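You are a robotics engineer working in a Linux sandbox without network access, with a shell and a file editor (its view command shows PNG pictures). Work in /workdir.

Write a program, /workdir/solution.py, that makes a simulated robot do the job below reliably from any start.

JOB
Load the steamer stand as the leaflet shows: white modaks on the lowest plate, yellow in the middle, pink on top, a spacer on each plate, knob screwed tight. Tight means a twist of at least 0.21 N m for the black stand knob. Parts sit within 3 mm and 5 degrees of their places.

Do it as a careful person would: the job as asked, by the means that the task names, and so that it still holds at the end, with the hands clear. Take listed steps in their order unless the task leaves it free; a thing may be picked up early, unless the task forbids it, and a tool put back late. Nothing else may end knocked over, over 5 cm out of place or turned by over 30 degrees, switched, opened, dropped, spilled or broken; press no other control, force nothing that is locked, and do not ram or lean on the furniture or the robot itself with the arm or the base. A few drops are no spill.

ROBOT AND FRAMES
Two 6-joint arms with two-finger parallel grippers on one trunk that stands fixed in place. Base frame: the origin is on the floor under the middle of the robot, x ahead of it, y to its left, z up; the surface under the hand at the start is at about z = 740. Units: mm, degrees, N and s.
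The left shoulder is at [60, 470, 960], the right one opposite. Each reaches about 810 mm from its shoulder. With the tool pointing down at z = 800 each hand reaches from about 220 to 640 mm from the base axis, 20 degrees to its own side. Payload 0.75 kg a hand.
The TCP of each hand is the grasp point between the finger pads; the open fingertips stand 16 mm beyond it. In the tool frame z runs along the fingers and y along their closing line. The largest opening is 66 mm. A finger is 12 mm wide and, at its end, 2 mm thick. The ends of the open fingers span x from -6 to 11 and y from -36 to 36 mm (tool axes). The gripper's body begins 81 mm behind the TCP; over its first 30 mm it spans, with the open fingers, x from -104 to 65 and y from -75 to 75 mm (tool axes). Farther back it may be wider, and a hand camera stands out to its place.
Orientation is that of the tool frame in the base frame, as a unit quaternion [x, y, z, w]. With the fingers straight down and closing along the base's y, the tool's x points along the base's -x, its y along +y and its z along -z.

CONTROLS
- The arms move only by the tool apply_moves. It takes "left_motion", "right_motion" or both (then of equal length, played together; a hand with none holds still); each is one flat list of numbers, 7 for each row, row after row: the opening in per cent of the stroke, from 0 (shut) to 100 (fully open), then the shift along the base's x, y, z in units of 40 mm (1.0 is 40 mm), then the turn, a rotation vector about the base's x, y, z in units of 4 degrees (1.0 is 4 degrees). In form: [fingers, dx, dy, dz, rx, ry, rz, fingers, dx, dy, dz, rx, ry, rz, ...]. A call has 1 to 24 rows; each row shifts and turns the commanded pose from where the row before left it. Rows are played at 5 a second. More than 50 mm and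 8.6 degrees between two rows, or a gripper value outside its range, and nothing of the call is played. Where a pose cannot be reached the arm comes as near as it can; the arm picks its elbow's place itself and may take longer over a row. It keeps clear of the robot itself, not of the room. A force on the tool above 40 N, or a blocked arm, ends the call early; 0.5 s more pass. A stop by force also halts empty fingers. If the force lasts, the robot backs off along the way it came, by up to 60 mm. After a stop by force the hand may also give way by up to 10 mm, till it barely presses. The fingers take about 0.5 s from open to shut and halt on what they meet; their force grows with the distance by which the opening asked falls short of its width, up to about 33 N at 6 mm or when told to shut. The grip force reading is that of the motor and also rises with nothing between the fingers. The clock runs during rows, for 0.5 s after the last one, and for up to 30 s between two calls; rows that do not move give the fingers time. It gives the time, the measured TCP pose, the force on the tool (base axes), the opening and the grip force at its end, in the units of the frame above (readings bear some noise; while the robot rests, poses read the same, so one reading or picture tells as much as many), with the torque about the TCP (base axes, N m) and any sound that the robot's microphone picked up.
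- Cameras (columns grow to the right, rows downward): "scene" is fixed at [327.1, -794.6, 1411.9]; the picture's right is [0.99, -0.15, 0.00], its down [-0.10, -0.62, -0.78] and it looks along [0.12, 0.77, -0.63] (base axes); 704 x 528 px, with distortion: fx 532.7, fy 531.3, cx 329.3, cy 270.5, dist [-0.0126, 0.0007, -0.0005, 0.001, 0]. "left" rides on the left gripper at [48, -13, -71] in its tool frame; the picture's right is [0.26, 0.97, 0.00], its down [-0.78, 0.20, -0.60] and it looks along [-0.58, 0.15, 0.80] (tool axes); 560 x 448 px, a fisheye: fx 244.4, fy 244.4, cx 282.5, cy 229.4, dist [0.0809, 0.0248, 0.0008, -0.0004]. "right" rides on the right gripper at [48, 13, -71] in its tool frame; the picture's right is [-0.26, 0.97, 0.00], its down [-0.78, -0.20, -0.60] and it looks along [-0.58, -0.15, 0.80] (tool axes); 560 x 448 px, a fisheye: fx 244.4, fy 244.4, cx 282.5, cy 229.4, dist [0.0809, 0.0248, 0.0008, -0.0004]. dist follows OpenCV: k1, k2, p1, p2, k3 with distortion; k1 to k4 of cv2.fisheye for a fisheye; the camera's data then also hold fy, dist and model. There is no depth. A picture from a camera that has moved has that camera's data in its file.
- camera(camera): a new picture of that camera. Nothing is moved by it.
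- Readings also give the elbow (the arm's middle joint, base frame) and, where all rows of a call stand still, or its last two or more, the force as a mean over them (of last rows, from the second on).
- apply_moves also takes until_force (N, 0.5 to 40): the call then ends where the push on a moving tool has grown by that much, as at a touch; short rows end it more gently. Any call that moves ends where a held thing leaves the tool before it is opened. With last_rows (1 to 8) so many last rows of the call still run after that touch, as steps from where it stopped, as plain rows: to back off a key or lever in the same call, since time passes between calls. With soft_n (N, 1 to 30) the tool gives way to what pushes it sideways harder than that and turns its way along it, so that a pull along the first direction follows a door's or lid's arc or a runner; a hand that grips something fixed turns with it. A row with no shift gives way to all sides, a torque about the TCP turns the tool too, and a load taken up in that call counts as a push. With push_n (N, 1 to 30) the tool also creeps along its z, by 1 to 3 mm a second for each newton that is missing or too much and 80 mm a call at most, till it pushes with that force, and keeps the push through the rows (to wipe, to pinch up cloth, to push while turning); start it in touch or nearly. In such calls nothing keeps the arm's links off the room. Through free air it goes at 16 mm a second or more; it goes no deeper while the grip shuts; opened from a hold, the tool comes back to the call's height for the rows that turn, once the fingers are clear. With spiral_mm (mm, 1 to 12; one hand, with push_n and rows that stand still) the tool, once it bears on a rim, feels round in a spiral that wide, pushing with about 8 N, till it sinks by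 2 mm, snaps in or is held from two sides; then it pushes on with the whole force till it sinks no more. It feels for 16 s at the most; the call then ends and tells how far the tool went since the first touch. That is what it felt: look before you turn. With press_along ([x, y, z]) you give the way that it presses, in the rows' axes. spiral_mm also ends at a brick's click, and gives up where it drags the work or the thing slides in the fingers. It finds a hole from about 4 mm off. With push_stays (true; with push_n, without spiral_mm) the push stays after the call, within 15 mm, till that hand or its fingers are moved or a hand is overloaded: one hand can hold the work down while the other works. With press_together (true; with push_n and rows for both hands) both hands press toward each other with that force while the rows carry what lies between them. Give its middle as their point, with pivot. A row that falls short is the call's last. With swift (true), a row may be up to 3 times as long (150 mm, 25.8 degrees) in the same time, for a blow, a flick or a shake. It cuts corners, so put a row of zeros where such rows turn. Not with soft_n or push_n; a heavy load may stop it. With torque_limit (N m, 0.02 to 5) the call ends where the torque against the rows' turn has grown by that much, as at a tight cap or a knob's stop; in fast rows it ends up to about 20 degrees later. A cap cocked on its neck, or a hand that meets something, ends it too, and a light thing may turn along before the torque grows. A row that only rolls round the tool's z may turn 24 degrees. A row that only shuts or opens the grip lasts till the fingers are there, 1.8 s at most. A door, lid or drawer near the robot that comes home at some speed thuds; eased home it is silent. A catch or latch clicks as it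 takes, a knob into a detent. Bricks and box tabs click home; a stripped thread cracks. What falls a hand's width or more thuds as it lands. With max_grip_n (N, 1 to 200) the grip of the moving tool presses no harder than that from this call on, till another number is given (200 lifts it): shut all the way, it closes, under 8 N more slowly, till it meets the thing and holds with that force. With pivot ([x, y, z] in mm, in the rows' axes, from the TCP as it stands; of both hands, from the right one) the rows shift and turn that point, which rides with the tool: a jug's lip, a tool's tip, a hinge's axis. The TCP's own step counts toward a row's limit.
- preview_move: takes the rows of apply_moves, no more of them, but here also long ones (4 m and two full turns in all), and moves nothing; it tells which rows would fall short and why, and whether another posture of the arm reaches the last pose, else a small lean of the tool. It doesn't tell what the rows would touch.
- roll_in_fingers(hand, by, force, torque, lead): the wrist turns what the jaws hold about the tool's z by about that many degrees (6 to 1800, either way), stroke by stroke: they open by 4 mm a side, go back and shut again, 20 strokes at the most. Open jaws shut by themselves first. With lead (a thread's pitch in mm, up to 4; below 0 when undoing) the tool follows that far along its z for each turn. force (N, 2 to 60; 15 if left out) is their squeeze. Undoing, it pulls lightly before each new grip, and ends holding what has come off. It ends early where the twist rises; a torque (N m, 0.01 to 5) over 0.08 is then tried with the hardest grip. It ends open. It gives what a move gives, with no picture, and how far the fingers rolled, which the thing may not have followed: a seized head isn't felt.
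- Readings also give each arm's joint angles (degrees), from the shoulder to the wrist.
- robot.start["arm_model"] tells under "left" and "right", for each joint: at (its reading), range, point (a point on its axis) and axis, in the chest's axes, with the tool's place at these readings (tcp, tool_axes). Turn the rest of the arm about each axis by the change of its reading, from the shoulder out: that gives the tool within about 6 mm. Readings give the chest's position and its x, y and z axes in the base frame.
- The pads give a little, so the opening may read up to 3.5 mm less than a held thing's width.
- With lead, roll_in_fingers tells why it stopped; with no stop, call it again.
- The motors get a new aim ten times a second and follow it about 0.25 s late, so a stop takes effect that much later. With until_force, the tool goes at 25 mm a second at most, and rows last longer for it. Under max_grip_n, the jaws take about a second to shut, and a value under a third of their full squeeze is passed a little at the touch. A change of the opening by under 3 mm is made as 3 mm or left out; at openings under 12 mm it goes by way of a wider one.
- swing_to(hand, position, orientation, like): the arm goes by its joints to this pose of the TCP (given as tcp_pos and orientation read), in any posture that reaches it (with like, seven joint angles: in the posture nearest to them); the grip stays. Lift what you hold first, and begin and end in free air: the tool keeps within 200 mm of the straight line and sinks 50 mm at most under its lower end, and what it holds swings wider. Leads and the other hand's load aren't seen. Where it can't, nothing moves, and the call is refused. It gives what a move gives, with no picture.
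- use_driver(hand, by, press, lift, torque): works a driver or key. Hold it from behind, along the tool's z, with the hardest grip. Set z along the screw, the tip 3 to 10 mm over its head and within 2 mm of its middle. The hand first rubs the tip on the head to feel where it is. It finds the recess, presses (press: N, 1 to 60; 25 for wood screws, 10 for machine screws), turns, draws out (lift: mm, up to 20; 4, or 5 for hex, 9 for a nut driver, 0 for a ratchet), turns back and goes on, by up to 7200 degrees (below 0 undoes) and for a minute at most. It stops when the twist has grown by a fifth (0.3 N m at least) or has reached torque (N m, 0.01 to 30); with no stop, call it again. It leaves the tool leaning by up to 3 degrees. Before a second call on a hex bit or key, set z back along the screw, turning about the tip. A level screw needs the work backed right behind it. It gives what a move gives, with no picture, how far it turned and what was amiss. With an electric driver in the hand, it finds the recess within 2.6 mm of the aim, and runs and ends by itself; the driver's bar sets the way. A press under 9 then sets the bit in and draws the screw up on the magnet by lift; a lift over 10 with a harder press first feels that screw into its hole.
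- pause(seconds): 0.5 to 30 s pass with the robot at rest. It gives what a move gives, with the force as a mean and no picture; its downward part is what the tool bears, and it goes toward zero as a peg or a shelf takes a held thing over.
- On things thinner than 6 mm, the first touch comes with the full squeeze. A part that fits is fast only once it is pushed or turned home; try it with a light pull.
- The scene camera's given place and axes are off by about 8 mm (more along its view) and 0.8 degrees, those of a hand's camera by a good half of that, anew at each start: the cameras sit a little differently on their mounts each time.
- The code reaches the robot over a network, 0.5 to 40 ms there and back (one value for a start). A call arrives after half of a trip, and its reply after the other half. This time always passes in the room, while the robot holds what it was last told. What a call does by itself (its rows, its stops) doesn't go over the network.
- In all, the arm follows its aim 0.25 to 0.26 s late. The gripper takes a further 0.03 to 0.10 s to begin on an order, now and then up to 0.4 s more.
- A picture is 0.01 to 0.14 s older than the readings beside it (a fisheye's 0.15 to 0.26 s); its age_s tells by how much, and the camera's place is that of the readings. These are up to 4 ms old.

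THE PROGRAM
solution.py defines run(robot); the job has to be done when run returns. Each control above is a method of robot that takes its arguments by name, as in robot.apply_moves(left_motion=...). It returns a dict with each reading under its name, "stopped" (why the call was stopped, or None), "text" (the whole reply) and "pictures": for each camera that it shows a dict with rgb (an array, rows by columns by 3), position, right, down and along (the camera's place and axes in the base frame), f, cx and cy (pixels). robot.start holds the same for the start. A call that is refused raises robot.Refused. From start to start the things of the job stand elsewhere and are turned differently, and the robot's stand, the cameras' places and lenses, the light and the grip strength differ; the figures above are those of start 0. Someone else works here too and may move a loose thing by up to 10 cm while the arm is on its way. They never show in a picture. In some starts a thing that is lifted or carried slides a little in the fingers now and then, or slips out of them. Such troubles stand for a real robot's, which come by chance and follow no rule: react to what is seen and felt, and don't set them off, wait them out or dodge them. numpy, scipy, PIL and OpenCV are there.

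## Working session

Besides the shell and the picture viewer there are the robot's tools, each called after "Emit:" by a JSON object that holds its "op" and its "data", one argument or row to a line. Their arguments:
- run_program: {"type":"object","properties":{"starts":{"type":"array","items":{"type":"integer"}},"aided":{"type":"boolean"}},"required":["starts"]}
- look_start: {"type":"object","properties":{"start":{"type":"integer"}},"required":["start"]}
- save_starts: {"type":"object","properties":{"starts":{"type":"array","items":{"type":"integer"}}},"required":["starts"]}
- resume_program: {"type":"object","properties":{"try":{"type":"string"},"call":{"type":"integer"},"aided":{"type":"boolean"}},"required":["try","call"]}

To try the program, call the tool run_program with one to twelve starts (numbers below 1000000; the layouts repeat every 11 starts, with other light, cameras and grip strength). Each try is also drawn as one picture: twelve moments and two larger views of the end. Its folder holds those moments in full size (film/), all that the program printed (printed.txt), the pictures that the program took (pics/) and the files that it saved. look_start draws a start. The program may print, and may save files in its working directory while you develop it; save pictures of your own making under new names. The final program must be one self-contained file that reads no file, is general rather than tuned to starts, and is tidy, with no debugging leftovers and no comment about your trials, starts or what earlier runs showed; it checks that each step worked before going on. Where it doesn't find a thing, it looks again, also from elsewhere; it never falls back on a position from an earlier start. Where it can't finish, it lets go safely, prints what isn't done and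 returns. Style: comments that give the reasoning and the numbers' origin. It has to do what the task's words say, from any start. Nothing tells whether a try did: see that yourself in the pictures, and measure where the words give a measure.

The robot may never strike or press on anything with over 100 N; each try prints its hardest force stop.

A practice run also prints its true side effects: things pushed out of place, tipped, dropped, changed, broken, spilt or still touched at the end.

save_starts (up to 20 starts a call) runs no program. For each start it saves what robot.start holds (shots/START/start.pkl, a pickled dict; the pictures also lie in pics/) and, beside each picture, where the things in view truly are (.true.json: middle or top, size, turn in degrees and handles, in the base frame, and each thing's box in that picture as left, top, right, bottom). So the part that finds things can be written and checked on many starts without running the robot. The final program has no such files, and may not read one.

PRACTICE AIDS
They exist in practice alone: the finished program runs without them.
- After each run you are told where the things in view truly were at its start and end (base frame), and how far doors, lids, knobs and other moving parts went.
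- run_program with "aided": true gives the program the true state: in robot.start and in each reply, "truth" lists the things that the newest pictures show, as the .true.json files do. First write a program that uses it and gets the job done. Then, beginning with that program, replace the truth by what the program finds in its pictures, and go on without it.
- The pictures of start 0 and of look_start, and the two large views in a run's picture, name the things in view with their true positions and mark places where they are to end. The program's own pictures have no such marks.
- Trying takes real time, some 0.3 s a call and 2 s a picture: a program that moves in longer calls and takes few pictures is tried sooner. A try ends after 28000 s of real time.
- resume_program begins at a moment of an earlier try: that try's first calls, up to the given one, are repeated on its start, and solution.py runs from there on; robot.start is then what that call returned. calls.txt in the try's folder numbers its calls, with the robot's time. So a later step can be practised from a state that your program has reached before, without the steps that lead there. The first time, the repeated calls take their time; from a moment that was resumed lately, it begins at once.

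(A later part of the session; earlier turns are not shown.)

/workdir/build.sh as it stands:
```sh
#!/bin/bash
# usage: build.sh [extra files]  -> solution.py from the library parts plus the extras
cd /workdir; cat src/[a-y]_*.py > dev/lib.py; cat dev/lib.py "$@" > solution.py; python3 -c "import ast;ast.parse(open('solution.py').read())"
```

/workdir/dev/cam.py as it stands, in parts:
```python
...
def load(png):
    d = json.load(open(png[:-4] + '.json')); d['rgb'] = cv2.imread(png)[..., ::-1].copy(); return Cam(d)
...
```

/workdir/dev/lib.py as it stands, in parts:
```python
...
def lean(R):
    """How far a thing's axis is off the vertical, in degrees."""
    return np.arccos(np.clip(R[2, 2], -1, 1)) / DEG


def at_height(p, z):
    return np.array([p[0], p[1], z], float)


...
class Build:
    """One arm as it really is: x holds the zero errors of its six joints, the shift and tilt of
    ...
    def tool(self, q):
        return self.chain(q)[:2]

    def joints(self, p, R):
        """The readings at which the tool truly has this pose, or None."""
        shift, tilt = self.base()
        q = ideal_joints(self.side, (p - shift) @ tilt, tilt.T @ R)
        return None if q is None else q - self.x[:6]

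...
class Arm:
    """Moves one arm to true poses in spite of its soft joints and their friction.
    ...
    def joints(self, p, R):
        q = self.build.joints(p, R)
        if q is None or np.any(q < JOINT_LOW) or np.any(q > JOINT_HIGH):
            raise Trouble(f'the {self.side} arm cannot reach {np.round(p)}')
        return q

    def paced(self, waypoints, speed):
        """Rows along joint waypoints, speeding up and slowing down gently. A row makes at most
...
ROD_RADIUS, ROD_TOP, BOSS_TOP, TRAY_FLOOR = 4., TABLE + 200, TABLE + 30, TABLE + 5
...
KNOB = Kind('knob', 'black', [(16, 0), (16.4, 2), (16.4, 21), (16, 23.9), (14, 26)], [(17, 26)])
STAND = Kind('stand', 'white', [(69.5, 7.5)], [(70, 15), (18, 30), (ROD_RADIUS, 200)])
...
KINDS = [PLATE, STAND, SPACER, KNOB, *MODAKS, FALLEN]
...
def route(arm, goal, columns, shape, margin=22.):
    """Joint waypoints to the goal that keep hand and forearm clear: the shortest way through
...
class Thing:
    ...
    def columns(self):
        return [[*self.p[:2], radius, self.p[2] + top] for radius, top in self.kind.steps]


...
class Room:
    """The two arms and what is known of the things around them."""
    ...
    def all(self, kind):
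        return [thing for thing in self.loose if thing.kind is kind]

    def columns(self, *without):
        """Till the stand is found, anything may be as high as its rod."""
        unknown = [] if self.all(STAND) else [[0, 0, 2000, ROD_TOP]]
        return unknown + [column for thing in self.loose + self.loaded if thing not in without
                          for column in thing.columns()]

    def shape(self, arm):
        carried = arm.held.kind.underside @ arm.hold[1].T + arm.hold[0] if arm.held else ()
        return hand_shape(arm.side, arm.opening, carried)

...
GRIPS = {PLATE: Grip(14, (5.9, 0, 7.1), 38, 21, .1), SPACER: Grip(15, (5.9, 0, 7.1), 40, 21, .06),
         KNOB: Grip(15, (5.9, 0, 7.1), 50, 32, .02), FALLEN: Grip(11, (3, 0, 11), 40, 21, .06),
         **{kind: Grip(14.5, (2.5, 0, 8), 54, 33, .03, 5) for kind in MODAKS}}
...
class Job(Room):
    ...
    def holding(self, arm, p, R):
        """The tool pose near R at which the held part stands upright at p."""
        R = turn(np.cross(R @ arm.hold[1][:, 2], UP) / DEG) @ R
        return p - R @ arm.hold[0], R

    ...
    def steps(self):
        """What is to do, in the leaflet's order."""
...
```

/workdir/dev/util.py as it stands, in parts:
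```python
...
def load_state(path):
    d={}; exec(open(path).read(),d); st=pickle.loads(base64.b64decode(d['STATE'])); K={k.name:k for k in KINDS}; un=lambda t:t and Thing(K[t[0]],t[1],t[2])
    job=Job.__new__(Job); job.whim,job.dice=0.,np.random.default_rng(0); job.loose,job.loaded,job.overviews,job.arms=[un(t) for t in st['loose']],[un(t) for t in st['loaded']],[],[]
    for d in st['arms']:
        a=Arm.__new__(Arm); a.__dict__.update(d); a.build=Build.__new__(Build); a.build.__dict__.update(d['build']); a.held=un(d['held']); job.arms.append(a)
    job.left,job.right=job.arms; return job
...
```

```bash
cd /workdir && cat src/b_arm.py; cat dev/z_dev.py dev/e9.py dev/util.py dev/summ.sh
```

```text
# ------------------------------------------------------------ moving an arm

class Arm:
    """Moves one arm to true poses in spite of its soft joints and their friction.

    A joint moves only once its command leads it by the friction's dead band, on top of the sag
    under gravity. So each joint's command leads in the way it has to go, and at the end of a
    move falls back to the middle of the band, where the joint stays put.
    """

    BAND = np.array([.25, .7, .4, .16, .16, .28])      # degrees of lag in a slow move
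    SCATTER = np.array([.1, .12, .25, .17, .17, .2])   # how far from its aim a joint then stops
    STROKE = 66.

    def __init__(self, robot, side):
        self.robot, self.side = robot, side
        self.build = Build(side, robot.start)
        self.grip = 100.
        self.payload = 0.
        # The part in the fingers, its pose in the tool frame, and where and how it was taken.
        self.held = self.hold = self.origin = None
        self.bias = np.zeros(6)
        self.command, self.adrift = None, True
        self.note(robot.start)

    def note(self, reply):
        self.reply = reply
        self.q = read_joints(self.side, reply)
        self.opening = reply[self.side + '_opening']
        return reply

    def pose(self):
        return self.build.tool(self.q)

    def sag(self, q):
        """Degrees that each joint hangs below its command: lever arms times stiffness."""
        p, _, points, axes = chain(self.side, q)
        elbow, wrist, tip = (np.cross(at - points, -UP) @ axes.T for at in (points[2], points[3], p))
        own = np.array([0, 2.2 * elbow[1, 1] + 1.43 * tip[1, 1], 1.95 * wrist[2, 2],
                        2.4 * tip[3, 3], 2.4 * tip[4, 4], 0])
        return (own + self.payload * np.array([0, 2.2, 3, 8, 8, 0]) * np.diag(tip)) / 1000 - self.bias

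    def call(self, control, **arguments):
        try:
            return self.note(control(**arguments))
        except self.robot.Refused as refusal:
            self.adrift = True
            raise Trouble(f'a move of the {self.side} arm was refused: {refusal}') from None

    def anchor(self):
        """Rows are steps from a commanded pose that is never reported: set it outright."""
        p, R = chain(self.side, self.q - self.sag(self.q))[:2]
        self.call(self.robot.swing_to, hand=self.side, position=p.tolist(),
                  orientation=Rotation.from_matrix(R).as_quat().tolist())
        self.command, self.adrift = (p, R), False

    def play(self, commands, **options):
        """Sends joint commands as rows. After a stop the arm holds its place, under a command that
        can only be guessed."""
        for first in range(0, len(commands), 24):
            rows, last = [], self.command
            for q in commands[first:first + 24]:
                p, R = chain(self.side, q)[:2]
                rows += [self.grip, *((p - last[0]) / 40), *(rotvec(R @ last[1].T) / 4)]
                last = p, R
            options[self.side + '_motion'] = [float(v) for v in rows]
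            stopped = self.call(self.robot.apply_moves, **options)['stopped']
            if stopped:
                self.command, self.adrift = chain(self.side, self.q - self.sag(self.q))[:2], True
                raise Trouble(f'the {self.side} arm was stopped: {stopped}')
            self.command = last

    def follow(self, path, free=True):
        """Leads the joints along a path of readings, one a row. In free air the miss at its end
        is due to the sag alone, and is learned."""
        start, commands, lead = self.q, [], np.zeros(6)
        for before, q in zip([start, *path], path):
            lead = np.where(np.abs(q - before) > 1e-3, np.sign(q - before), lead)
            commands.append(q - self.sag(q) + lead * self.BAND)
        commands += [commands[-1]] * 2 + [path[-1] - self.sag(path[-1])]
        self.play(commands)
        if free and not self.adrift:
            self.bias += .3 * np.abs(lead) * np.clip(path[-1] - self.q, -.6, .6)

    def joints(self, p, R):
        q = self.build.joints(p, R)
        if q is None or np.any(q < JOINT_LOW) or np.any(q > JOINT_HIGH):
            raise Trouble(f'the {self.side} arm cannot reach {np.round(p)}')
        return q

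    def paced(self, waypoints, speed):
        """Rows along joint waypoints, speeding up and slowing down gently. A row makes at most
        speed mm and a fifth as many degrees, which leaves room for the lead within its limits."""
        waypoints = np.array(waypoints)
        poses = [chain(self.side, q)[:2] for q in waypoints]
        steps = [max(norm(b[0] - a[0]), 5 * norm(rotvec(b[1] @ a[1].T)), 2.5 * np.abs(v - u).max(), 1e-6)
                 for a, b, u, v in zip(poses, poses[1:], waypoints, waypoints[1:])]
        length = np.r_[0, np.cumsum(steps)]
        n = int(np.ceil(length[-1] / speed)) + (4 if length[-1] > 4 else 0)
        rate = np.minimum(np.minimum(np.arange(1, n + 1), np.arange(n, 0, -1) - .5), 3.5)
        marks = np.cumsum(rate) / rate.sum() * length[-1]
        return list(np.column_stack([np.interp(marks, length, joint) for joint in waypoints.T]))

    def line(self, p, R=None, speed=25., free=True):
        """Moves the TCP in a straight line."""
        p0, R0 = self.pose()
        swing = np.zeros(3) if R is None else rotvec(R @ R0.T)
        n = int(max(norm(p - p0) / 10, norm(swing) / 3)) + 1
        way = [self.joints(p0 + (p - p0) * k / n, turn(swing * k / n) @ R0) for k in range(1, n + 1)]
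        self.follow(self.paced([self.q, *way], speed), free)

    def sweep(self, way, speed=30.):
        """Moves by the joints through the waypoints; for free air only."""
        fine = [q for a, b in zip(way, way[1:]) for q in np.linspace(a, b, int(np.abs(b - a).max() / 4) + 2)[1:]]
        self.follow(self.paced([self.q, *fine], speed))

    def miss(self, p, R, point=np.zeros(3)):
        """How far a point of the tool and the tool's axes are from their places at pose p, R."""
        now_p, now_R = self.pose()
        return np.r_[p + R @ point - now_p - now_R @ point, rotvec(R @ now_R.T)]

    def nudge(self, p, R, tolerance, point=np.zeros(3), free=True):
        """One small step toward a pose. Each joint that moves adds its scatter, so only the
        set of joints moves that promises the least miss."""
        scale = 1 / np.array(tolerance, float)[[0, 0, 1, 2, 2, 3]]
        now_p, now_R, points, axes = self.build.chain(self.q)
        J = jacobian(points, axes, now_p + now_R @ point) * scale[:, None]
        miss, options = self.miss(p, R, point) * scale, []
        for used in itertools.product([0., 1.], repeat=6):
            A = J * used
            step = np.linalg.solve(A.T @ A + .02 * np.eye(6), A.T @ miss)
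            options.append((np.sum((miss - A @ step) ** 2) + .5 * np.sum((A * self.SCATTER) ** 2), step))
        step = min(options[1:], key=lambda option: option[0])[1]
        n = int(norm((J @ step / scale)[:3]) / 2) + 1
        self.follow([self.q + step * k / n for k in range(1, n + 1)], free)

    def settle(self, p, R, tolerance=(.7, 1.5, 1., 2.), point=np.zeros(3), tries=8):
        """Nudges till the miss is within tolerance: mm across, mm in height, degrees of lean,
        degrees about the vertical."""
        for left in range(tries, -1, -1):
            miss = self.miss(p, R, point)
            if np.all(np.array([norm(miss[:2]), abs(miss[2]), norm(miss[3:5]), abs(miss[5])]) < tolerance):
                return True
            if left:
                self.nudge(p, R, tolerance, point)
        return False

    def sink(self, depth, wiggle=0.):
        """Goes down by the shoulder alone, so that no other joint adds its scatter. A wiggle of
        so many mm, once round in eight rows, keeps the swing and the elbow from sticking, so that
        a funnel can steer the hand."""
        p, _, points, axes = self.build.chain(self.q)
        J, n = jacobian(points, axes, p), 16 if wiggle else int(abs(depth) / 1.5) + 1
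        share = np.arange(1, n + 1) / n
        path = np.tile(self.q, (n, 1))
        path[:, 0] += wiggle * np.sin(4 * np.pi * share) / norm(J[:2, 0])
        path[:, 1] -= depth * share / J[2, 1]
        path[:, 2] += wiggle * np.cos(4 * np.pi * share) * (share < 1) / norm(J[:3, 2])
        self.follow(list(path), False)

    def roll(self, to, pace, stance):
        """Turns the last joint alone by pace degrees a row, the others being commanded to stance.
        Gives the twist then read about that joint's axis."""
        angles = np.linspace(self.q[5], to, int(abs(to - self.q[5]) / pace) + 2)
        self.play([np.r_[stance[:5], angle] for angle in [*angles, to]])
        return -chain(self.side, self.q)[1][:, 2] @ self.reply[self.side + '_moment']

    def look(self):
        """A picture is a quarter of a second old, so the arm first comes to rest."""
        time.sleep(.4)
        return View(self.robot.camera(camera=self.side)['pictures'][self.side], self.build, self.q, self.opening)

    def fingers(self, width, rows=4, **options):
        """Opens or shuts to this width in mm while the arm rests."""
        self.grip = float(np.clip(100 * width / self.STROKE, 0, 100))
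        self.play([self.q - self.sag(self.q)] * rows, **options)
        return self.opening


# ================================================================= development only
import resource, pickle, base64, sys, time, traceback, zlib
np.set_printoptions(precision=1, suppress=True, linewidth=220)
class Dev:
    moves = []
    log, calls, clock, truth, gauge, job, fits = [], 0, 0, [], None, None, []
class Proxy:
    def __init__(s, r): s.r, s.start, s.Refused = r, r.start, r.Refused
    def __getattr__(s, name):
        def call(**k):
            Dev.calls += 1
            rep = getattr(s.r, name)(**k); Dev.clock = rep.get('clock', Dev.clock); Dev.last = rep
            if 'truth' in rep: t = rep['truth']; Dev.truth = t if isinstance(t, list) else sum(t.values(), [])
            extra = [l for l in rep['text'].split('\n') if l.strip() and not l.startswith(('left', 'right', 'chest', 'clock', 'truth'))]
            if name != 'camera' and extra: say('  !!', name, [l[:200] for l in extra[:6]])
            return rep
        return call
TRACE = open('trace.txt', 'w')
def say(*a): print(f'[{Dev.calls} {Dev.clock:.0f}s]', *a, file=TRACE, flush=True)
def caller(n=2):
    f = sys._getframe(n); out = []
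    while f and len(out) < 2:
        if f.f_code.co_name not in ('wrapped', '<listcomp>', 'refit_'): out.append(f.f_code.co_name)
        f = f.f_back
    return '<'.join(out)
def true_near(kind, p):
    if Dev.gauge is None or not Dev.truth: return ''
    w = 'foot' if kind is STAND else kind.name
    T = [(rz(Dev.gauge[0]) @ np.array(t['centre'], float) + Dev.gauge[1] - UP * t['size'][2] / 2, t) for t in Dev.truth if w in t['name']]
    if not T: return ''
    c, t = min(T, key=lambda ct: norm(ct[0] - p)); return f'| est-true {p - c} tilt {t.get("tilt")}'
_look = Arm.look
def look(s):
    v = _look(s); v.n = Dev.calls; pic = dict(Dev.last['pictures'][s.side]); pic['rgb'] = None
    Dev.log.append(dict(n=v.n, tag=caller(), side=s.side, pic=pic, q=s.q.copy(), opening=s.opening, build=dict(s.build.__dict__, x=s.build.x.copy()), truth=Dev.truth)); return v
Arm.look = look
_Survey = Survey
def Survey(b):
    Dev.survey = _Survey(b); return Dev.survey
_refit = refit
def refit_(view, kind, p, R, prior, reach, *a):
    f = _refit(view, kind, p, R, prior, reach, *a); Dev.fits.append((view.n, kind.name, p, R, prior, reach, caller()))
    if not f: say('  ', caller(), kind.name, 'NO FIT', p, true_near(kind, p)); return f
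    q, Q = f.pose(); d = np.r_[q - p, rotvec(Q @ R.T)]
    say('  ', caller(), kind.name, q, 'lean %.1f' % lean(Q), 'd', d, f'holes {f.holes}' if kind is PLATE else f'seen {f.seen:.2f} share {f.share:.2f} fill {f.fill:.2f}', *(['hold', f.in_tool()[0]] if 'hold' in caller() else []), true_near(kind, q)); return f
refit = refit_
_settle = Arm.settle
def settle(s, p, R, tolerance=(.7, 1.5, 1., 2.), point=np.zeros(3), tries=8):
    n = Dev.calls; ok = _settle(s, p, R, tolerance, point, tries); say('   settle', ok, Dev.calls - n, s.miss(p, R, point)); return ok
Arm.settle = settle
_sink = Arm.sink
def sink(s, d, *a):
    z = s.pose()[0]; _sink(s, d, *a); say('   sink %.1f' % d, *a, s.pose()[0] - z, 'F', s.reply[s.side + '_contact_force'])
Arm.sink = sink
_roll = Arm.roll
def roll(s, to, pace, *a, **k):
    r = _roll(s, to, pace, *a, **k); say('   roll %.0f' % to, '%.1f' % s.q[5], s.pose()[0], 'M', s.reply[s.side + '_moment'][2], '%.2f' % r, s.opening); return r
Arm.roll = roll
_follow = Arm.follow
def follow(s, path, free=True, **k):
    q0, bias = s.q.copy(), s.bias.copy(); _follow(s, path, free, **k); Dev.moves.append((Dev.calls, s.side, caller(), free, q0, np.array(path[-2:]), len(path), s.q.copy(), bias, s.payload))
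Arm.follow = follow
_fingers = Arm.fingers
def fingers(s, width, *a, **k):
    w = _fingers(s, width, *a, **k)
    if width < 34: say('   shut', w, s.reply[s.side + '_gripper_force'], 'q', s.q.round())
    return w
Arm.fingers = fingers
_sight_rod = Job.sight_rod
def sight_rod(s, view):
    p = s.all(STAND)[0].p; r = _sight_rod(s, view); ac = np.cross(UP, unit(at_height(p - view.p, 0))); say('   rod', None if r is None else '%.2f at %.0f' % ((r - p) @ ac, bearing(ac))); return r
Job.sight_rod = sight_rod
def true_cup(thing):
    try:
        W = lambda t: rz(Dev.gauge[0]) @ np.array(t['centre'], float) + Dev.gauge[1]
        m = min((t for t in Dev.truth if 'modak' in t['name']), key=lambda t: norm(W(t) - thing.p - 20 * UP)); P = min((t for t in Dev.truth if 'plate' in t['name']), key=lambda t: norm(W(t) - thing.p))
        d = (np.array(m['centre'], float) - P['centre']) @ rz(bearing(Dev.job.top_plate().R[:, 0]) + wrap(P['yaw'] + 45 - bearing(Dev.job.top_plate().R[:, 0]), 90)); d = d - [0, 0, 10]
        return f"TRUE {min(d - CUPS, key=norm)} tilt {m['tilt']}"
    except Exception as e: return ''
def traced(name):
    f = getattr(Job, name)
    def wrapped(s, *a, **k):
        say(name, *[getattr(x, 'name', None) or getattr(x, 'side', None) or (f'{x.kind.name} {x.p}' if isinstance(x, Thing) else ('h%.0f t%.0f' % (bearing(np.cross(x[:, 1], UP)), 180 - lean(x)) if np.shape(x) == (3, 3) else '')) for x in a])
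        r = f(s, *a, **k)
        if isinstance(r, (np.ndarray, float)): say(' ->', name, r)
        if name in ('carry_modak', 'check_modak'): P = s.top_plate(); say(' -> placed', min((a[0].p - P.p) @ P.R - CUPS, key=norm), a[0].checked, true_cup(a[0]))
        return r
    setattr(Job, name, wrapped)
for name in 'draw_in enter bring_stand thread fill carry_modak take set_aside locate_rod search set_knob tighten knob_height recover check_modak'.split():
    if hasattr(Job, name): traced(name)
def show_map(job):
    for kind in KINDS: say('map', kind.name, len(job.all(kind)), *[t.p[:2].round() for t in job.all(kind)])
def set_gauge(job, truth):
    M = np.array([t.p[:2] for t in job.all(PLATE)]); P = [t['centre'] for t in truth if 'plate' in t['name']]
    if len(M) < 2 or not P: return
    T = np.array([min(P, key=lambda c: norm(m - c[:2]))[:2] for m in M], float); a, b = T - T.mean(0), M - M.mean(0)
    ang = np.degrees(np.arctan2((a[:, 0] * b[:, 1] - a[:, 1] * b[:, 0]).sum(), (a * b).sum())); Dev.gauge = (ang, np.r_[M.mean(0), 0] - rz(ang) @ np.r_[T.mean(0), 0]); say('gauge %.2f' % ang, Dev.gauge[1])
def checkpoint(job, step):
    pack = lambda t: t and (t.kind.name, t.p, t.R)
    st = dict(bare=job.bare > .5, step=step, calls=Dev.calls, gauge=Dev.gauge, loose=[pack(t) for t in job.loose], loaded=[pack(t) for t in job.loaded],
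              arms=[dict({k: v for k, v in a.__dict__.items() if k not in ('robot', 'reply', 'build', 'held', 'origin')}, build=a.build.__dict__, held=pack(a.held)) for a in job.arms])
    open(f'state_{step}.py', 'w').write('STATE = %r\n' % base64.b64encode(pickle.dumps(st))); say('CHECKPOINT', step, 'MB', resource.getrusage(0).ru_maxrss // 1024, 'cpu %.0f' % time.process_time()); dev_save()
def restore(robot, text):
    st = pickle.loads(base64.b64decode(text)); K = {k.name: k for k in KINDS}; un = lambda t: t and Thing(K[t[0]], t[1], t[2])
    job = Job.__new__(Job); job.robot = robot; job.whim, job.dice = 0., np.random.default_rng(0); job.loose, job.loaded, job.bare, job.arms = [un(t) for t in st['loose']], [un(t) for t in st['loaded']], st['bare'].astype(np.float32), []
    Dev.calls, Dev.gauge = st['calls'], st['gauge']; rep = robot.start if 'left_opening' in robot.start and 'left_joint angles' in robot.start else robot.pause(seconds=.5)
    for d in st['arms']:
        a = Arm.__new__(Arm); a.__dict__.update(d); a.robot = robot; a.build = Build.__new__(Build); a.build.__dict__.update(d['build']); a.held = un(d['held']); a.adrift = d.get('adrift', False); a.note(rep); job.arms.append(a)
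    job.left, job.right = job.arms; return job, st['step']
def dev_save(): pickle.dump(dict(log=Dev.log, fits=Dev.fits, moves=Dev.moves), open('log.pkl', 'wb'))
def run(robot):
    robot = Proxy(robot); job, first = restore(robot, STATE) if robot.start['clock'] > 1 else (Job(robot), 0); Dev.job = job
    def logged(step):
        def f(*a):
            try: return step(*a)
            except Trouble as e: say('TROUBLE', e); print(Dev.calls, str(e)[:70]); robot.camera(camera='scene'); dev_save(); raise
        return f
    job.recover = logged(job.recover)
    try:
        for k, (name, step, *a) in list(enumerate(job.steps()))[first:LAST]:
            job.attempt(logged(step), *a)
            if k == 0:
                show_map(job); set_gauge(job, sum((e['truth'] for e in Dev.log), []))
                S = Dev.survey; say('chi', np.percentile([f.chi for L in S.views.values() for m, f in L], [50, 75, 90, 100]), len(S.marks), [a.build in S.fingers for a in job.arms], *[a.build.x for a in job.arms]); del S, Dev.survey
            checkpoint(job, k + 1)
    except Exception: traceback.print_exc(file=TRACE); print('FAILED', traceback.format_exc().split('\n')[-2]); robot.camera(camera='scene')
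    finally: dev_save(); TRACE.flush()
LAST = 99
import pickle, sys, base64, json, time
sys.path.insert(0,'/workdir/dev')
from lib import *
from cam import zoom, dots, save
np.set_printoptions(precision=2, suppress=True, linewidth=200)
def views(run, n):
    start=pickle.load(open(f'/workdir/shots/{n}/start.pkl','rb')); out=[]
    for tag,h,rep,q,op,x in pickle.load(open(f'/workdir/runs/{run}/log.pkl','rb')):
        if h=='scene': continue
        b=Build(h,start); b.x=x; v=View(rep['pictures'][h],b,q,op); v.tag=tag; t=rep.get('truth',[]); v.truth=t if isinstance(t,list) else sum(t.values(),[]); out.append(v)
    return out
def side(v,p,w=30,lo=-8,hi=48,k=12):
    """picture rectified on the vertical plane through p that faces the camera"""
    d=unit(at_height(p-v.p,0)); e=np.cross(d,UP); s=np.arange(-w*k,w*k+1)/k; z=np.arange(hi*k,lo*k-1,-1)/k
    X=p+s[None,:,None]*e+z[:,None,None]*UP
    im=cv2.remap(v.rgb,v.project(X).astype(np.float32),None,cv2.INTER_CUBIC).clip(0,255).astype(np.uint8)
    for i in range(-w,w+1,5):
        for j in range(0,hi,5): cv2.circle(im,((i+w)*k,(hi-j)*k),1,(255,0,0),-1)
    return im
import glob
def rundir(run): return glob.glob(f'/workdir/runs/{run}*')[0]
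@functools.lru_cache(None)
def runlog(run):
    d=rundir(run); L=pickle.load(open(d+'/log.pkl','rb'))
    files=sorted((f for f in glob.glob(d+'/pics/*.png') if 'scene' not in f and '/000_' not in f),key=lambda f:int(f.split('/')[-1].split('_')[0]))
    if L['log'][0]['n']>12: files=files[-len(L['log']):]
    K={k.name:k for k in KINDS}
    return {e['n']:(e,f) for e,f in zip(L['log'],files)},[(f[0],K[f[1]],*f[2:]) for f in L['fits']]
@functools.lru_cache(6)
def getview(run,n):
    e,f=runlog(run)[0][n]; pic=dict(e['pic'],rgb=cv2.imread(f)[...,::-1].copy())
    b=Build.__new__(Build); b.__dict__.update(e['build']); v=View(pic,b,e['q'],e['opening']); v.tag,v.truth,v.n=e['tag'],e['truth'],e['n']; return v
def overlay(v,kind,p,R,col=(255,0,0),im=None,k=1.5):
    box=(0,0,560,448)
    if im is None: im=zoom(v.rgb.astype(np.uint8),box,k)
    if kind is PLATE: X=np.vstack([HOLES,np.repeat(CUPS,36,0)+CUP_RIM*UP+CUP_RADIUS*np.tile(ring(1,0,36),(4,1))])@R.T+p
    else: X=silhouette(v,kind,p,R)[0]@R.T+p
    dots(im,v.project(X[v.shows(X)]),box,k,col,1.2); return im
def grid(ims,c=2):
    ims=ims+[ims[0]*0]*(-len(ims)%c); save('/workdir/v/m.png',np.vstack([np.hstack(ims[i:i+c]) for i in range(0,len(ims),c)]))
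def load_state(path):
    d={}; exec(open(path).read(),d); st=pickle.loads(base64.b64decode(d['STATE'])); K={k.name:k for k in KINDS}; un=lambda t:t and Thing(K[t[0]],t[1],t[2])
    job=Job.__new__(Job); job.whim,job.dice=0.,np.random.default_rng(0); job.loose,job.loaded,job.overviews,job.arms=[un(t) for t in st['loose']],[un(t) for t in st['loaded']],[],[]
    for d in st['arms']:
        a=Arm.__new__(Arm); a.__dict__.update(d); a.build=Build.__new__(Build); a.build.__dict__.update(d['build']); a.held=un(d['held']); job.arms.append(a)
    job.left,job.right=job.arms; return job
def scenes(run): return [cv2.imread(f)[...,::-1].copy() for f in sorted(glob.glob(rundir(run)+'/pics/*scene.png'),key=lambda f:int(f.split('/')[-1].split('_')[0]))[1:]]
def jsonview(run,name,state,opening):
    d=rundir(run); pic=json.load(open(f'{d}/pics/{name}.json')); pic={k:(np.array(v) if isinstance(v,list) else v) for k,v in pic.items()}; pic['rgb']=cv2.imread(f'{d}/pics/{name}.png')[...,::-1].copy(); pic.setdefault('f',pic.get('fx'))
    job=load_state(f'{d}/state_{state}.py'); side=name.split('_')[1]; b=getattr(job,side).build
    R=picture_axes(pic)@b.lens_R.T; q=ideal_joints(side,pic['position']-R@b.lens_p,R); v=View(pic,b,q,opening); v.job=job; return v
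Build.balance=np.ones(3)
#!/bin/bash
# short health report of dev runs
for d in /workdir/runs/$1*; do
  echo "$(basename $d) carries $(grep -c 'carry_modak .* modak \[.* h' $d/trace.txt) sinks $(grep -c 'sink 9.0 \[' $d/trace.txt) twist $(grep 'roll ' $d/trace.txt | tail -5 | head -4 | awk '{printf "%s ", $(NF-1)}') grip $(grep shut $d/trace.txt | tail -1 | awk '{print $5}') knob $(grep '> knob_height' $d/trace.txt | awk '{printf "%.1f ", $NF}') worst $(grep placed $d/trace.txt | sed 's/.*\[\(.*\)\].*/\1/' | awk '{r=sqrt($1*$1+$2*$2); if(r>m)m=r} END {printf "%.1f", m}') nofit $(grep -c 'NO FIT' $d/trace.txt) !! $(grep -c '!!' $d/trace.txt)"
done
```

```bash
cd /workdir && cat src/a_geom.py; ls runs | tail -40; ls runs/051*/state_* | wc -l; ls runs/052*
```

```text
"""Loads the modak steamer stand.

The leaflet's order is: plate, spacer and four modaks on each of three levels (white, yellow,
pink), then the knob. The left hand threads plates, spacers and knob on the rod; the right hand
sets the modaks in their cups and screws the knob tight. All places are measured with the hand
cameras, after both arms have been calibrated on the plates. Each step is checked by sight or
feel, and taken up again after a mishap. Units are mm, degrees, N and N m.
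"""

import contextlib
import functools
import heapq
import itertools
import time

import cv2
import numpy as np
from scipy.linalg import block_diag
from scipy.ndimage import map_coordinates
from scipy.optimize import linear_sum_assignment
from scipy.spatial.transform import Rotation

DEG = np.pi / 180
UP = np.array([0., 0., 1.])
TABLE = 740.
TRUNK_FRONT, TRUNK_TOP = 215., 855.   # the robot's own base beside the table, with 15 mm to spare


class Trouble(Exception):
    """A step that cannot be finished; the text says why."""


MISHAPS = Trouble, ValueError, IndexError, cv2.error   # a picture with nothing usable in it may upset a fit


# ---------------------------------------------------------------- geometry

def rx(a):
    c, s = np.cos(a * DEG), np.sin(a * DEG)
    return np.array([[1, 0, 0], [0, c, -s], [0, s, c]])


def ry(a):
    c, s = np.cos(a * DEG), np.sin(a * DEG)
    return np.array([[c, 0, s], [0, 1, 0], [-s, 0, c]])


def rz(a):
    c, s = np.cos(a * DEG), np.sin(a * DEG)
    return np.array([[c, -s, 0], [s, c, 0], [0, 0, 1]])


def turn(vector):
    """The matrix of a rotation vector in degrees."""
    return cv2.Rodrigues(np.asarray(vector, float) * DEG)[0]


def rotvec(R):
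    return Rotation.from_matrix(R).as_rotvec(degrees=True)


def skew(v):
    return np.array([[0, -v[2], v[1]], [v[2], 0, -v[0]], [-v[1], v[0], 0]])


def norm(v):
    return np.linalg.norm(v, axis=-1)


def unit(v):
    return v / np.maximum(norm(v), 1e-9)[..., None]


def wrap(angle, period=360.):
    return (angle + period / 2) % period - period / 2


def bearing(v):
    return np.arctan2(v[1], v[0]) / DEG


def toward(heading):
    return rz(heading)[:, 0]


def lean(R):
    """How far a thing's axis is off the vertical, in degrees."""
    return np.arccos(np.clip(R[2, 2], -1, 1)) / DEG


def at_height(p, z):
    return np.array([p[0], p[1], z], float)


def pointing(heading, tilt, roll=0.):
    """Tool orientation: fingers down, their tips swung out by tilt toward heading."""
    return rz(heading) @ ry(180 - tilt) @ rz(roll)


def ring(radius, z, n):
    a = np.arange(n) * 2 * np.pi / n
    return np.column_stack([radius * np.cos(a), radius * np.sin(a), np.full(n, float(z))])


# -------------------------------------------------------------- kinematics
# Link lengths and ranges are those of robot.start["arm_model"]. The left arm's
# first, fourth and sixth joints count the other way round.

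SHOULDER = {'left': np.array([60., 470., 960.]), 'right': np.array([60., -470., 960.])}
JOINT_SIGN = {'left': np.array([-1, 1, 1, -1, 1, -1.]), 'right': np.ones(6)}
UPPER_ARM, FOREARM, HAND = np.array([59.55, 0., 300.]), 300., 199.8
WRIST_TO_TOOL = np.array([[0, 0, 1], [0, 1, 0], [-1, 0, 0.]])
JOINT_LOW = np.array([-175, -104, 2, -175, -105, -175.])
JOINT_HIGH = np.array([175, 70, 178, 175, 126, 175.])


def chain(side, q):
    """TCP, tool axes, and a point and the axis of each joint, for an ideal arm."""
    R1 = rz(q[0])
    R2 = R1 @ ry(q[1])
    R3 = R2 @ ry(q[2] - 90)
    R4 = R3 @ rx(q[3])
    R5 = R4 @ ry(q[4])
    shoulder = SHOULDER[side]
    elbow = shoulder + R2 @ UPPER_ARM
    wrist = elbow + R3[:, 0] * FOREARM
    return (wrist + R5[:, 0] * HAND, R5 @ rx(q[5]) @ WRIST_TO_TOOL,
            np.array([shoulder, shoulder, elbow, wrist, wrist, wrist]),
            np.array([UP, R1[:, 1], R1[:, 1], R3[:, 0], R4[:, 1], R5[:, 0]]))


def jacobian(points, axes, at):
    """Shift of the point at (mm) and turn (degrees) for a degree about each axis."""
    return np.vstack([np.cross(axes, at - points).T * DEG, axes.T])


def ideal_joints(side, p, R):
    """Joint angles of an ideal arm for a tool pose, elbow up and wrist bent down; or None."""
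    w = p - R[:, 2] * HAND - SHOULDER[side]
    upper = norm(UPPER_ARM)
    c = (w @ w - upper ** 2 - FOREARM ** 2) / (2 * upper * FOREARM)
    if abs(c) > 1:
        return None
    bend, crank = np.arccos(c), np.arctan2(UPPER_ARM[0], UPPER_ARM[2])
    rise = np.arctan2(FOREARM * np.sin(bend), upper + FOREARM * c)
    q1, q2, q3 = bearing(w), (np.arctan2(norm(w[:2]), w[2]) - rise - crank) / DEG, (bend + crank) / DEG
    M = (rz(q1) @ ry(q2 + q3 - 90)).T @ R @ WRIST_TO_TOOL.T
    return np.array([q1, q2, q3, np.arctan2(M[1, 0], -M[2, 0]) / DEG,
                     np.arccos(np.clip(M[0, 0], -1, 1)) / DEG, np.arctan2(M[0, 1], M[0, 2]) / DEG])


def read_joints(side, reply):
    """Joint readings come in tenths of a degree; the TCP and elbow readings sharpen them."""
    q = np.array(reply[side + '_joint angles'])[[0, 1, 3, 4, 5, 6]] * JOINT_SIGN[side]
    p, R, points, axes = chain(side, q)
    J = jacobian(points, axes, p)
    read_R = Rotation.from_quat(reply[side + '_orientation']).as_matrix()
    rows = [J[:3] / .1, J[3:] / .05, jacobian(points, axes, points[2])[:3] * [1, 1, 0, 0, 0, 0] / .1,
            np.eye(6) / .035]
    gaps = [(reply[side + '_tcp_pos'] - p) / .1, rotvec(read_R @ R.T) / .05,
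            (reply[side + '_elbow'] - points[2]) / .1, np.zeros(6)]
    return q + np.linalg.lstsq(np.vstack(rows), np.concatenate(gaps), rcond=None)[0]


class Build:
    """One arm as it really is: x holds the zero errors of its six joints, the shift and tilt of
    its mount, and the shift and turn of its camera on the hand."""

    # Spread of these errors: the hand lies 2 to 6 degrees and a centimetre or two off its
    # readings, the camera about 5 mm and half a degree off its given place.
    SPREAD = np.array([1.5, 1.5, 2, 3, 3, 3, 10, 10, 8, .4, .4, 4, 4, 4, .5, .5, .5])

    def __init__(self, side, start):
        self.side = side
        self.x = np.zeros(len(self.SPREAD))
        p, R = chain(side, read_joints(side, start))[:2]
        picture = start['pictures'][side]
        self.lens_p = (picture['position'] - p) @ R
        self.lens_R = R.T @ picture_axes(picture)
        self.balance = np.ones(3)   # the camera's colour gains, set from its first view of the table

    def base(self):
        tilt = turn([*self.x[9:11], 0])
        return SHOULDER[self.side] + self.x[6:9] - tilt @ SHOULDER[self.side], tilt

    def chain(self, q):
        p, R, points, axes = chain(self.side, q + self.x[:6])
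        shift, tilt = self.base()
        return tilt @ p + shift, tilt @ R, points @ tilt.T + shift, axes @ tilt.T

    def tool(self, q):
        return self.chain(q)[:2]

    def joints(self, p, R):
        """The readings at which the tool truly has this pose, or None."""
        shift, tilt = self.base()
        q = ideal_joints(self.side, (p - shift) @ tilt, tilt.T @ R)
        return None if q is None else q - self.x[:6]

    def lens(self):
        """The camera's pose in the tool frame."""
        return self.lens_p + self.x[11:14], turn(self.x[14:17]) @ self.lens_R

    def camera(self, q):
        """The camera's pose in the room, and how it shifts and turns with each entry of x."""
        p, R, points, axes = self.chain(q)
        lens_p, lens_R = self.lens()
        eye = p + R @ lens_p
        J = np.zeros((6, len(self.x)))
        J[:, :6] = jacobian(points, axes, eye)
        J[:3, 6:9] = np.eye(3)
        J[:, 9:11] = jacobian(points[:2], np.eye(3)[:2], eye)
        J[:3, 11:14] = J[3:, 14:17] = R
        return eye, R @ lens_R, J


def picture_axes(picture):
    axes = np.column_stack([picture['right'], picture['down'], picture['along']])
    return Rotation.from_matrix(axes).as_matrix()
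044_start300
044_start52
045_start101
045_start129
045_start156
045_start166
046_start101
046_start300
047_start306
047_start307
047_start308
047_start309
047_start310
047_start311
048_start312
048_start313
048_start314
048_start315
048_start316
048_start317
049_start310
049_start311
049_start314
050_start310
050_start311
050_start313
051_start318
051_start319
051_start320
051_start321
051_start322
051_start325
052_start400
052_start401
052_start402
052_start403
052_start404
052_start405
053_start400
054_start400
66
runs/052_start400:
calls.txt
film
film.png
pics
printed.txt
solution.py

runs/052_start401:
calls.txt
film
film.png
pics
printed.txt
solution.py

runs/052_start402:
calls.txt
film
film.png
pics
printed.txt
solution.py

runs/052_start403:
calls.txt
film
film.png
pics
printed.txt
solution.py

runs/052_start404:
calls.txt
film
film.png
pics
printed.txt
solution.py

runs/052_start405:
calls.txt
film
film.png
pics
printed.txt
solution.py
```

```bash
cd /workdir && cat > dev/carries.py <<'EOF'
"""Replays saved states with an ideal arm and collects the carries (go with a held part)."""
import sys, copy
sys.path.insert(0,'/workdir/dev')
from util import *
import lib
OUT=[]
def fake_follow(s,path,free=True): s.q=np.array(path[-1])
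def fake_fingers(s,width,rows=4,**o):
    s.opening = width if width>0 else FAKE[0]; return s.opening
FAKE=[21]
Arm.follow=fake_follow; Arm.fingers=fake_fingers; Arm.anchor=lambda s:None; Arm.look=lambda s:None
Arm.settle=lambda s,p,R,*a,**k:(setattr(s,'q',s.joints(p,R)),True)[1]; Arm.nudge=lambda s,p,R,*a,**k:setattr(s,'q',s.joints(p,R))
Job.sight=lambda *a:None; Job.check_hold=lambda *a:None; Job.see_plate=lambda *a:None
def see(s,*a): a[-2 if len(a)>1 else -1].checked=True; return True
Job.see_modak=see; Job.see_seated=see
Job.locate_rod=lambda s,R:s.all(STAND)[0].p
def enter(s,arm,rod,R): arm.q=arm.joints(*s.holding(arm,at_height(rod,ROD_TOP-15),R))
Job.enter=enter; Job.search=lambda *a:None
_take=Job.take
def take(s,arm,thing,R): FAKE[0]=GRIPS[thing.kind].width; _take(s,arm,thing,R); FAKE[0]=2*ROD_RADIUS
Job.take=take
def go(s,arm,p,R,margin=22.):
    goal=arm.joints(p,R)
    if arm.held: OUT.append(dict(tag=TAG,side=arm.side,build=dict(arm.build.__dict__),q=arm.q.copy(),goal=goal,columns=s.columns(),shape=s.shape(arm),hold=arm.hold,kind=arm.held.kind.name,margin=margin,why=sys._getframe(1).f_code.co_name))
    arm.q=goal
Room.go=go
runs=[d for pat in sys.argv[2:] for d in sorted(glob.glob(f'/workdir/runs/{pat}*'))]
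for d in runs:
    for k in range(1,11):
        f=f'{d}/state_{k}.py'
        try:
            job=load_state(f); e={}; exec(open(f).read(),e); job.bare=pickle.loads(base64.b64decode(e['STATE']))['bare'].astype(np.float32)
        except Exception as ex: continue
        job.again=False; TAG=(d.split('/')[-1],k); FAKE[0]=2*ROD_RADIUS
        for a in job.arms: a.adrift=False
        name,step,*a=list(job.steps())[k]
        if k==10: step,a=job.thread,(KNOB,1)
        try: step(*a)
        except Exception as ex: print(TAG,'ERR',repr(ex)[:80])
    print(d,len(OUT),flush=True)
pickle.dump(OUT,open(sys.argv[1],'wb'))
EOF
./build.sh >/dev/null; (timeout 550 python3 dev/carries.py dev/carA.pkl 047 051 > /tmp/a.txt 2>&1 &) ; timeout 550 python3 dev/carries.py dev/carB.pkl 048 053 054 044 045 046 > /tmp/b.txt 2>&1; sleep 5; cat /tmp/a.txt /tmp/b.txt
```

```text
/workdir/runs/047_start306 19
/workdir/runs/047_start307 38
/workdir/runs/047_start308 57
/workdir/runs/047_start309 77
/workdir/runs/047_start310 96
/workdir/runs/047_start311 116
/workdir/runs/051_start318 135
/workdir/runs/051_start319 154
/workdir/runs/051_start320 174
/workdir/runs/051_start321 193
/workdir/runs/048_start312 20
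/workdir/runs/048_start313 39
/workdir/runs/048_start314 59
/workdir/runs/048_start315 78
/workdir/runs/048_start316 98
/workdir/runs/048_start317 117
/workdir/runs/053_start400 117
/workdir/runs/054_start400 117
('044_start300', 3) ERR IndexError('list index out of range')
('044_start300', 6) ERR IndexError('list index out of range')
/workdir/runs/044_start300 127
('044_start52', 3) ERR IndexError('list index out of range')
('044_start52', 6) ERR IndexError('list index out of range')
/workdir/runs/044_start52 137
('045_start101', 3) ERR IndexError('list index out of range')
/workdir/runs/045_start101 139
('045_start129', 3) ERR IndexError('list index out of range')
/workdir/runs/045_start129 147
('045_start156', 3) ERR IndexError('list index out of range')
/workdir/runs/045_start156 151
('045_start166', 3) ERR IndexError('list index out of range')
/workdir/runs/045_start166 159
('046_start101', 2) ERR AttributeError("'NoneType' object has no attribute 'colours'")
/workdir/runs/046_start101 177
/workdir/runs/046_start300 198
```

```bash
cd /workdir && sleep 20; cat /tmp/a.txt | tail -3; cat > dev/car_eval.py <<'EOF'
import sys
sys.path.insert(0,'/workdir/dev')
from util import *
import lib
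def mk(c):
    a=Arm.__new__(Arm); a.side=c['side']; a.build=Build.__new__(Build); a.build.__dict__.update(c['build']); a.q=c['q']; a.hold=c['hold']; a.held=Thing({k.name:k for k in KINDS}[c['kind']],np.zeros(3)); return a
def stats(a,way):
    fine=[q for u,v in zip(way,way[1:]) for q in np.linspace(u,v,int(np.abs(v-u).max()/4)+2)[1:]]
    rows=a.paced([a.q,*fine],30.)
    P=[a.build.tool(q) for q in rows]
    return len(way)-2,len(rows),max(lean(R@a.hold[1]) for p,R in P),max(p[2] for p,R in P)
if __name__=='__main__':
    C=sum((pickle.load(open(f'/workdir/dev/car{x}.pkl','rb')) for x in 'AB'),[])
    res=[]
    for c in C:
        a=mk(c); t=time.process_time()
        try: way=route(a,c['goal'],c['columns'],c['shape'],c['margin'])
        except Trouble: print(c['tag'],c['kind'],'NO WAY'); continue
        res.append((c['kind'].split()[-1],c['tag'],c['why'],*stats(a,way),time.process_time()-t))
    for k in 'plate','spacer','knob','modak':
        r=[x for x in res if x[0]==k]; A=np.array([x[3:] for x in r],float)
        print(k,len(r)); 
        for j,nm in enumerate(['via','rows','lean','z','cpu']): print('   ',nm,np.percentile(A[:,j],[10,50,75,90,97,100]))
        for x in sorted(r,key=lambda x:-x[5])[:6]: print('      ',x[1],x[2],np.array(x[3:]))
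EOF
timeout 550 python3 dev/car_eval.py
```

```text
/workdir/runs/051_start321 193
/workdir/runs/051_start322 213
/workdir/runs/051_start325 233
plate 101
    via [1. 1. 1. 2. 2. 2.]
    rows [15. 26. 31. 39. 39. 43.]
    lean [ 0.47  8.84 27.44 40.26 42.85 44.64]
    z [ 893.17 1029.08 1029.86 1145.78 1148.21 1194.81]
    cpu [0.02 0.05 0.18 0.29 0.3  0.31]
       ('047_start308', 1) put_on_rod [   1.     39.     44.64 1143.32    0.3 ]
       ('051_start319', 1) put_on_rod [   1.     39.     44.59 1143.3     0.29]
       ('047_start307', 1) put_on_rod [   1.     39.     42.88 1144.95    0.29]
       ('051_start318', 1) put_on_rod [   1.     39.     42.85 1145.38    0.29]
       ('045_start101', 1) put_on_rod [   1.     39.     41.   1147.74    0.3 ]
       ('045_start156', 4) put_on_rod [   1.     39.     40.98 1148.2     0.28]
spacer 70
    via [1.   1.   1.   1.   1.93 2.  ]
    rows [18.   23.5  31.   36.1  38.86 39.  ]
    lean [ 1.91 12.78 39.16 49.06 54.21 54.52]
    z [1026.81 1028.24 1029.26 1029.63 1029.91 1030.  ]
    cpu [0.02 0.03 0.05 0.06 0.07 0.07]
       ('048_start316', 5) put_on_rod [   1.     37.     54.52 1027.15    0.05]
       ('051_start318', 8) put_on_rod [   2.     36.     54.43 1028.55    0.06]
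       ('051_start325', 2) put_on_rod [   1.     39.     54.21 1028.19    0.07]
       ('048_start314', 2) put_on_rod [   1.     39.     54.16 1028.16    0.07]
       ('051_start322', 5) put_on_rod [   1.     37.     51.47 1027.35    0.05]
       ('047_start311', 5) put_on_rod [   1.     37.     51.36 1027.35    0.05]
knob 20
    via [1.  1.  1.  1.1 2.  2. ]
    rows [20.8  23.5  30.   35.4  40.29 42.  ]
    lean [ 2.47 23.01 38.51 48.75 52.11 54.13]
    z [1027.   1028.64 1029.   1029.27 1029.51 1029.8 ]
    cpu [0.03 0.04 0.05 0.06 0.09 0.1 ]
       ('048_start315', 10) put_on_rod [   2.     42.     54.13 1027.62    0.08]
       ('051_start321', 10) put_on_rod [   1.     32.     50.59 1026.55    0.04]
       ('047_start307', 10) put_on_rod [   2.     39.     48.55 1027.63    0.1 ]
       ('048_start313', 10) put_on_rod [   1.     28.     45.07 1028.08    0.05]
       ('048_start312', 10) put_on_rod [   1.     35.     42.23 1027.05    0.04]
       ('047_start311', 10) put_on_rod [   1.     30.     37.27 1028.28    0.06]
modak 240
    via [0. 1. 2. 2. 3. 3.]
    rows [18.9  26.5  32.   37.   47.83 58.  ]
    lean [ 0.02  3.72  9.64 19.66 25.83 42.55]
    z [ 895.98  981.95  985.    985.   1024.93 1097.4 ]
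    cpu [0.02 0.04 0.1  0.18 0.29 0.49]
       ('048_start315', 6) carry_modak [  1.    38.    42.55 982.81   0.07]
       ('048_start314', 3) carry_modak [   1.     38.     36.46 1093.01    0.47]
       ('047_start310', 3) carry_modak [   1.     40.     36.36 1097.4     0.37]
       ('047_start306', 3) carry_modak [   1.     37.     35.91 1091.26    0.35]
       ('048_start317', 3) carry_modak [  1.    36.    33.32 897.46   0.04]
       ('047_start308', 6) carry_modak [   1.     30.     27.91 1025.26    0.09]
```

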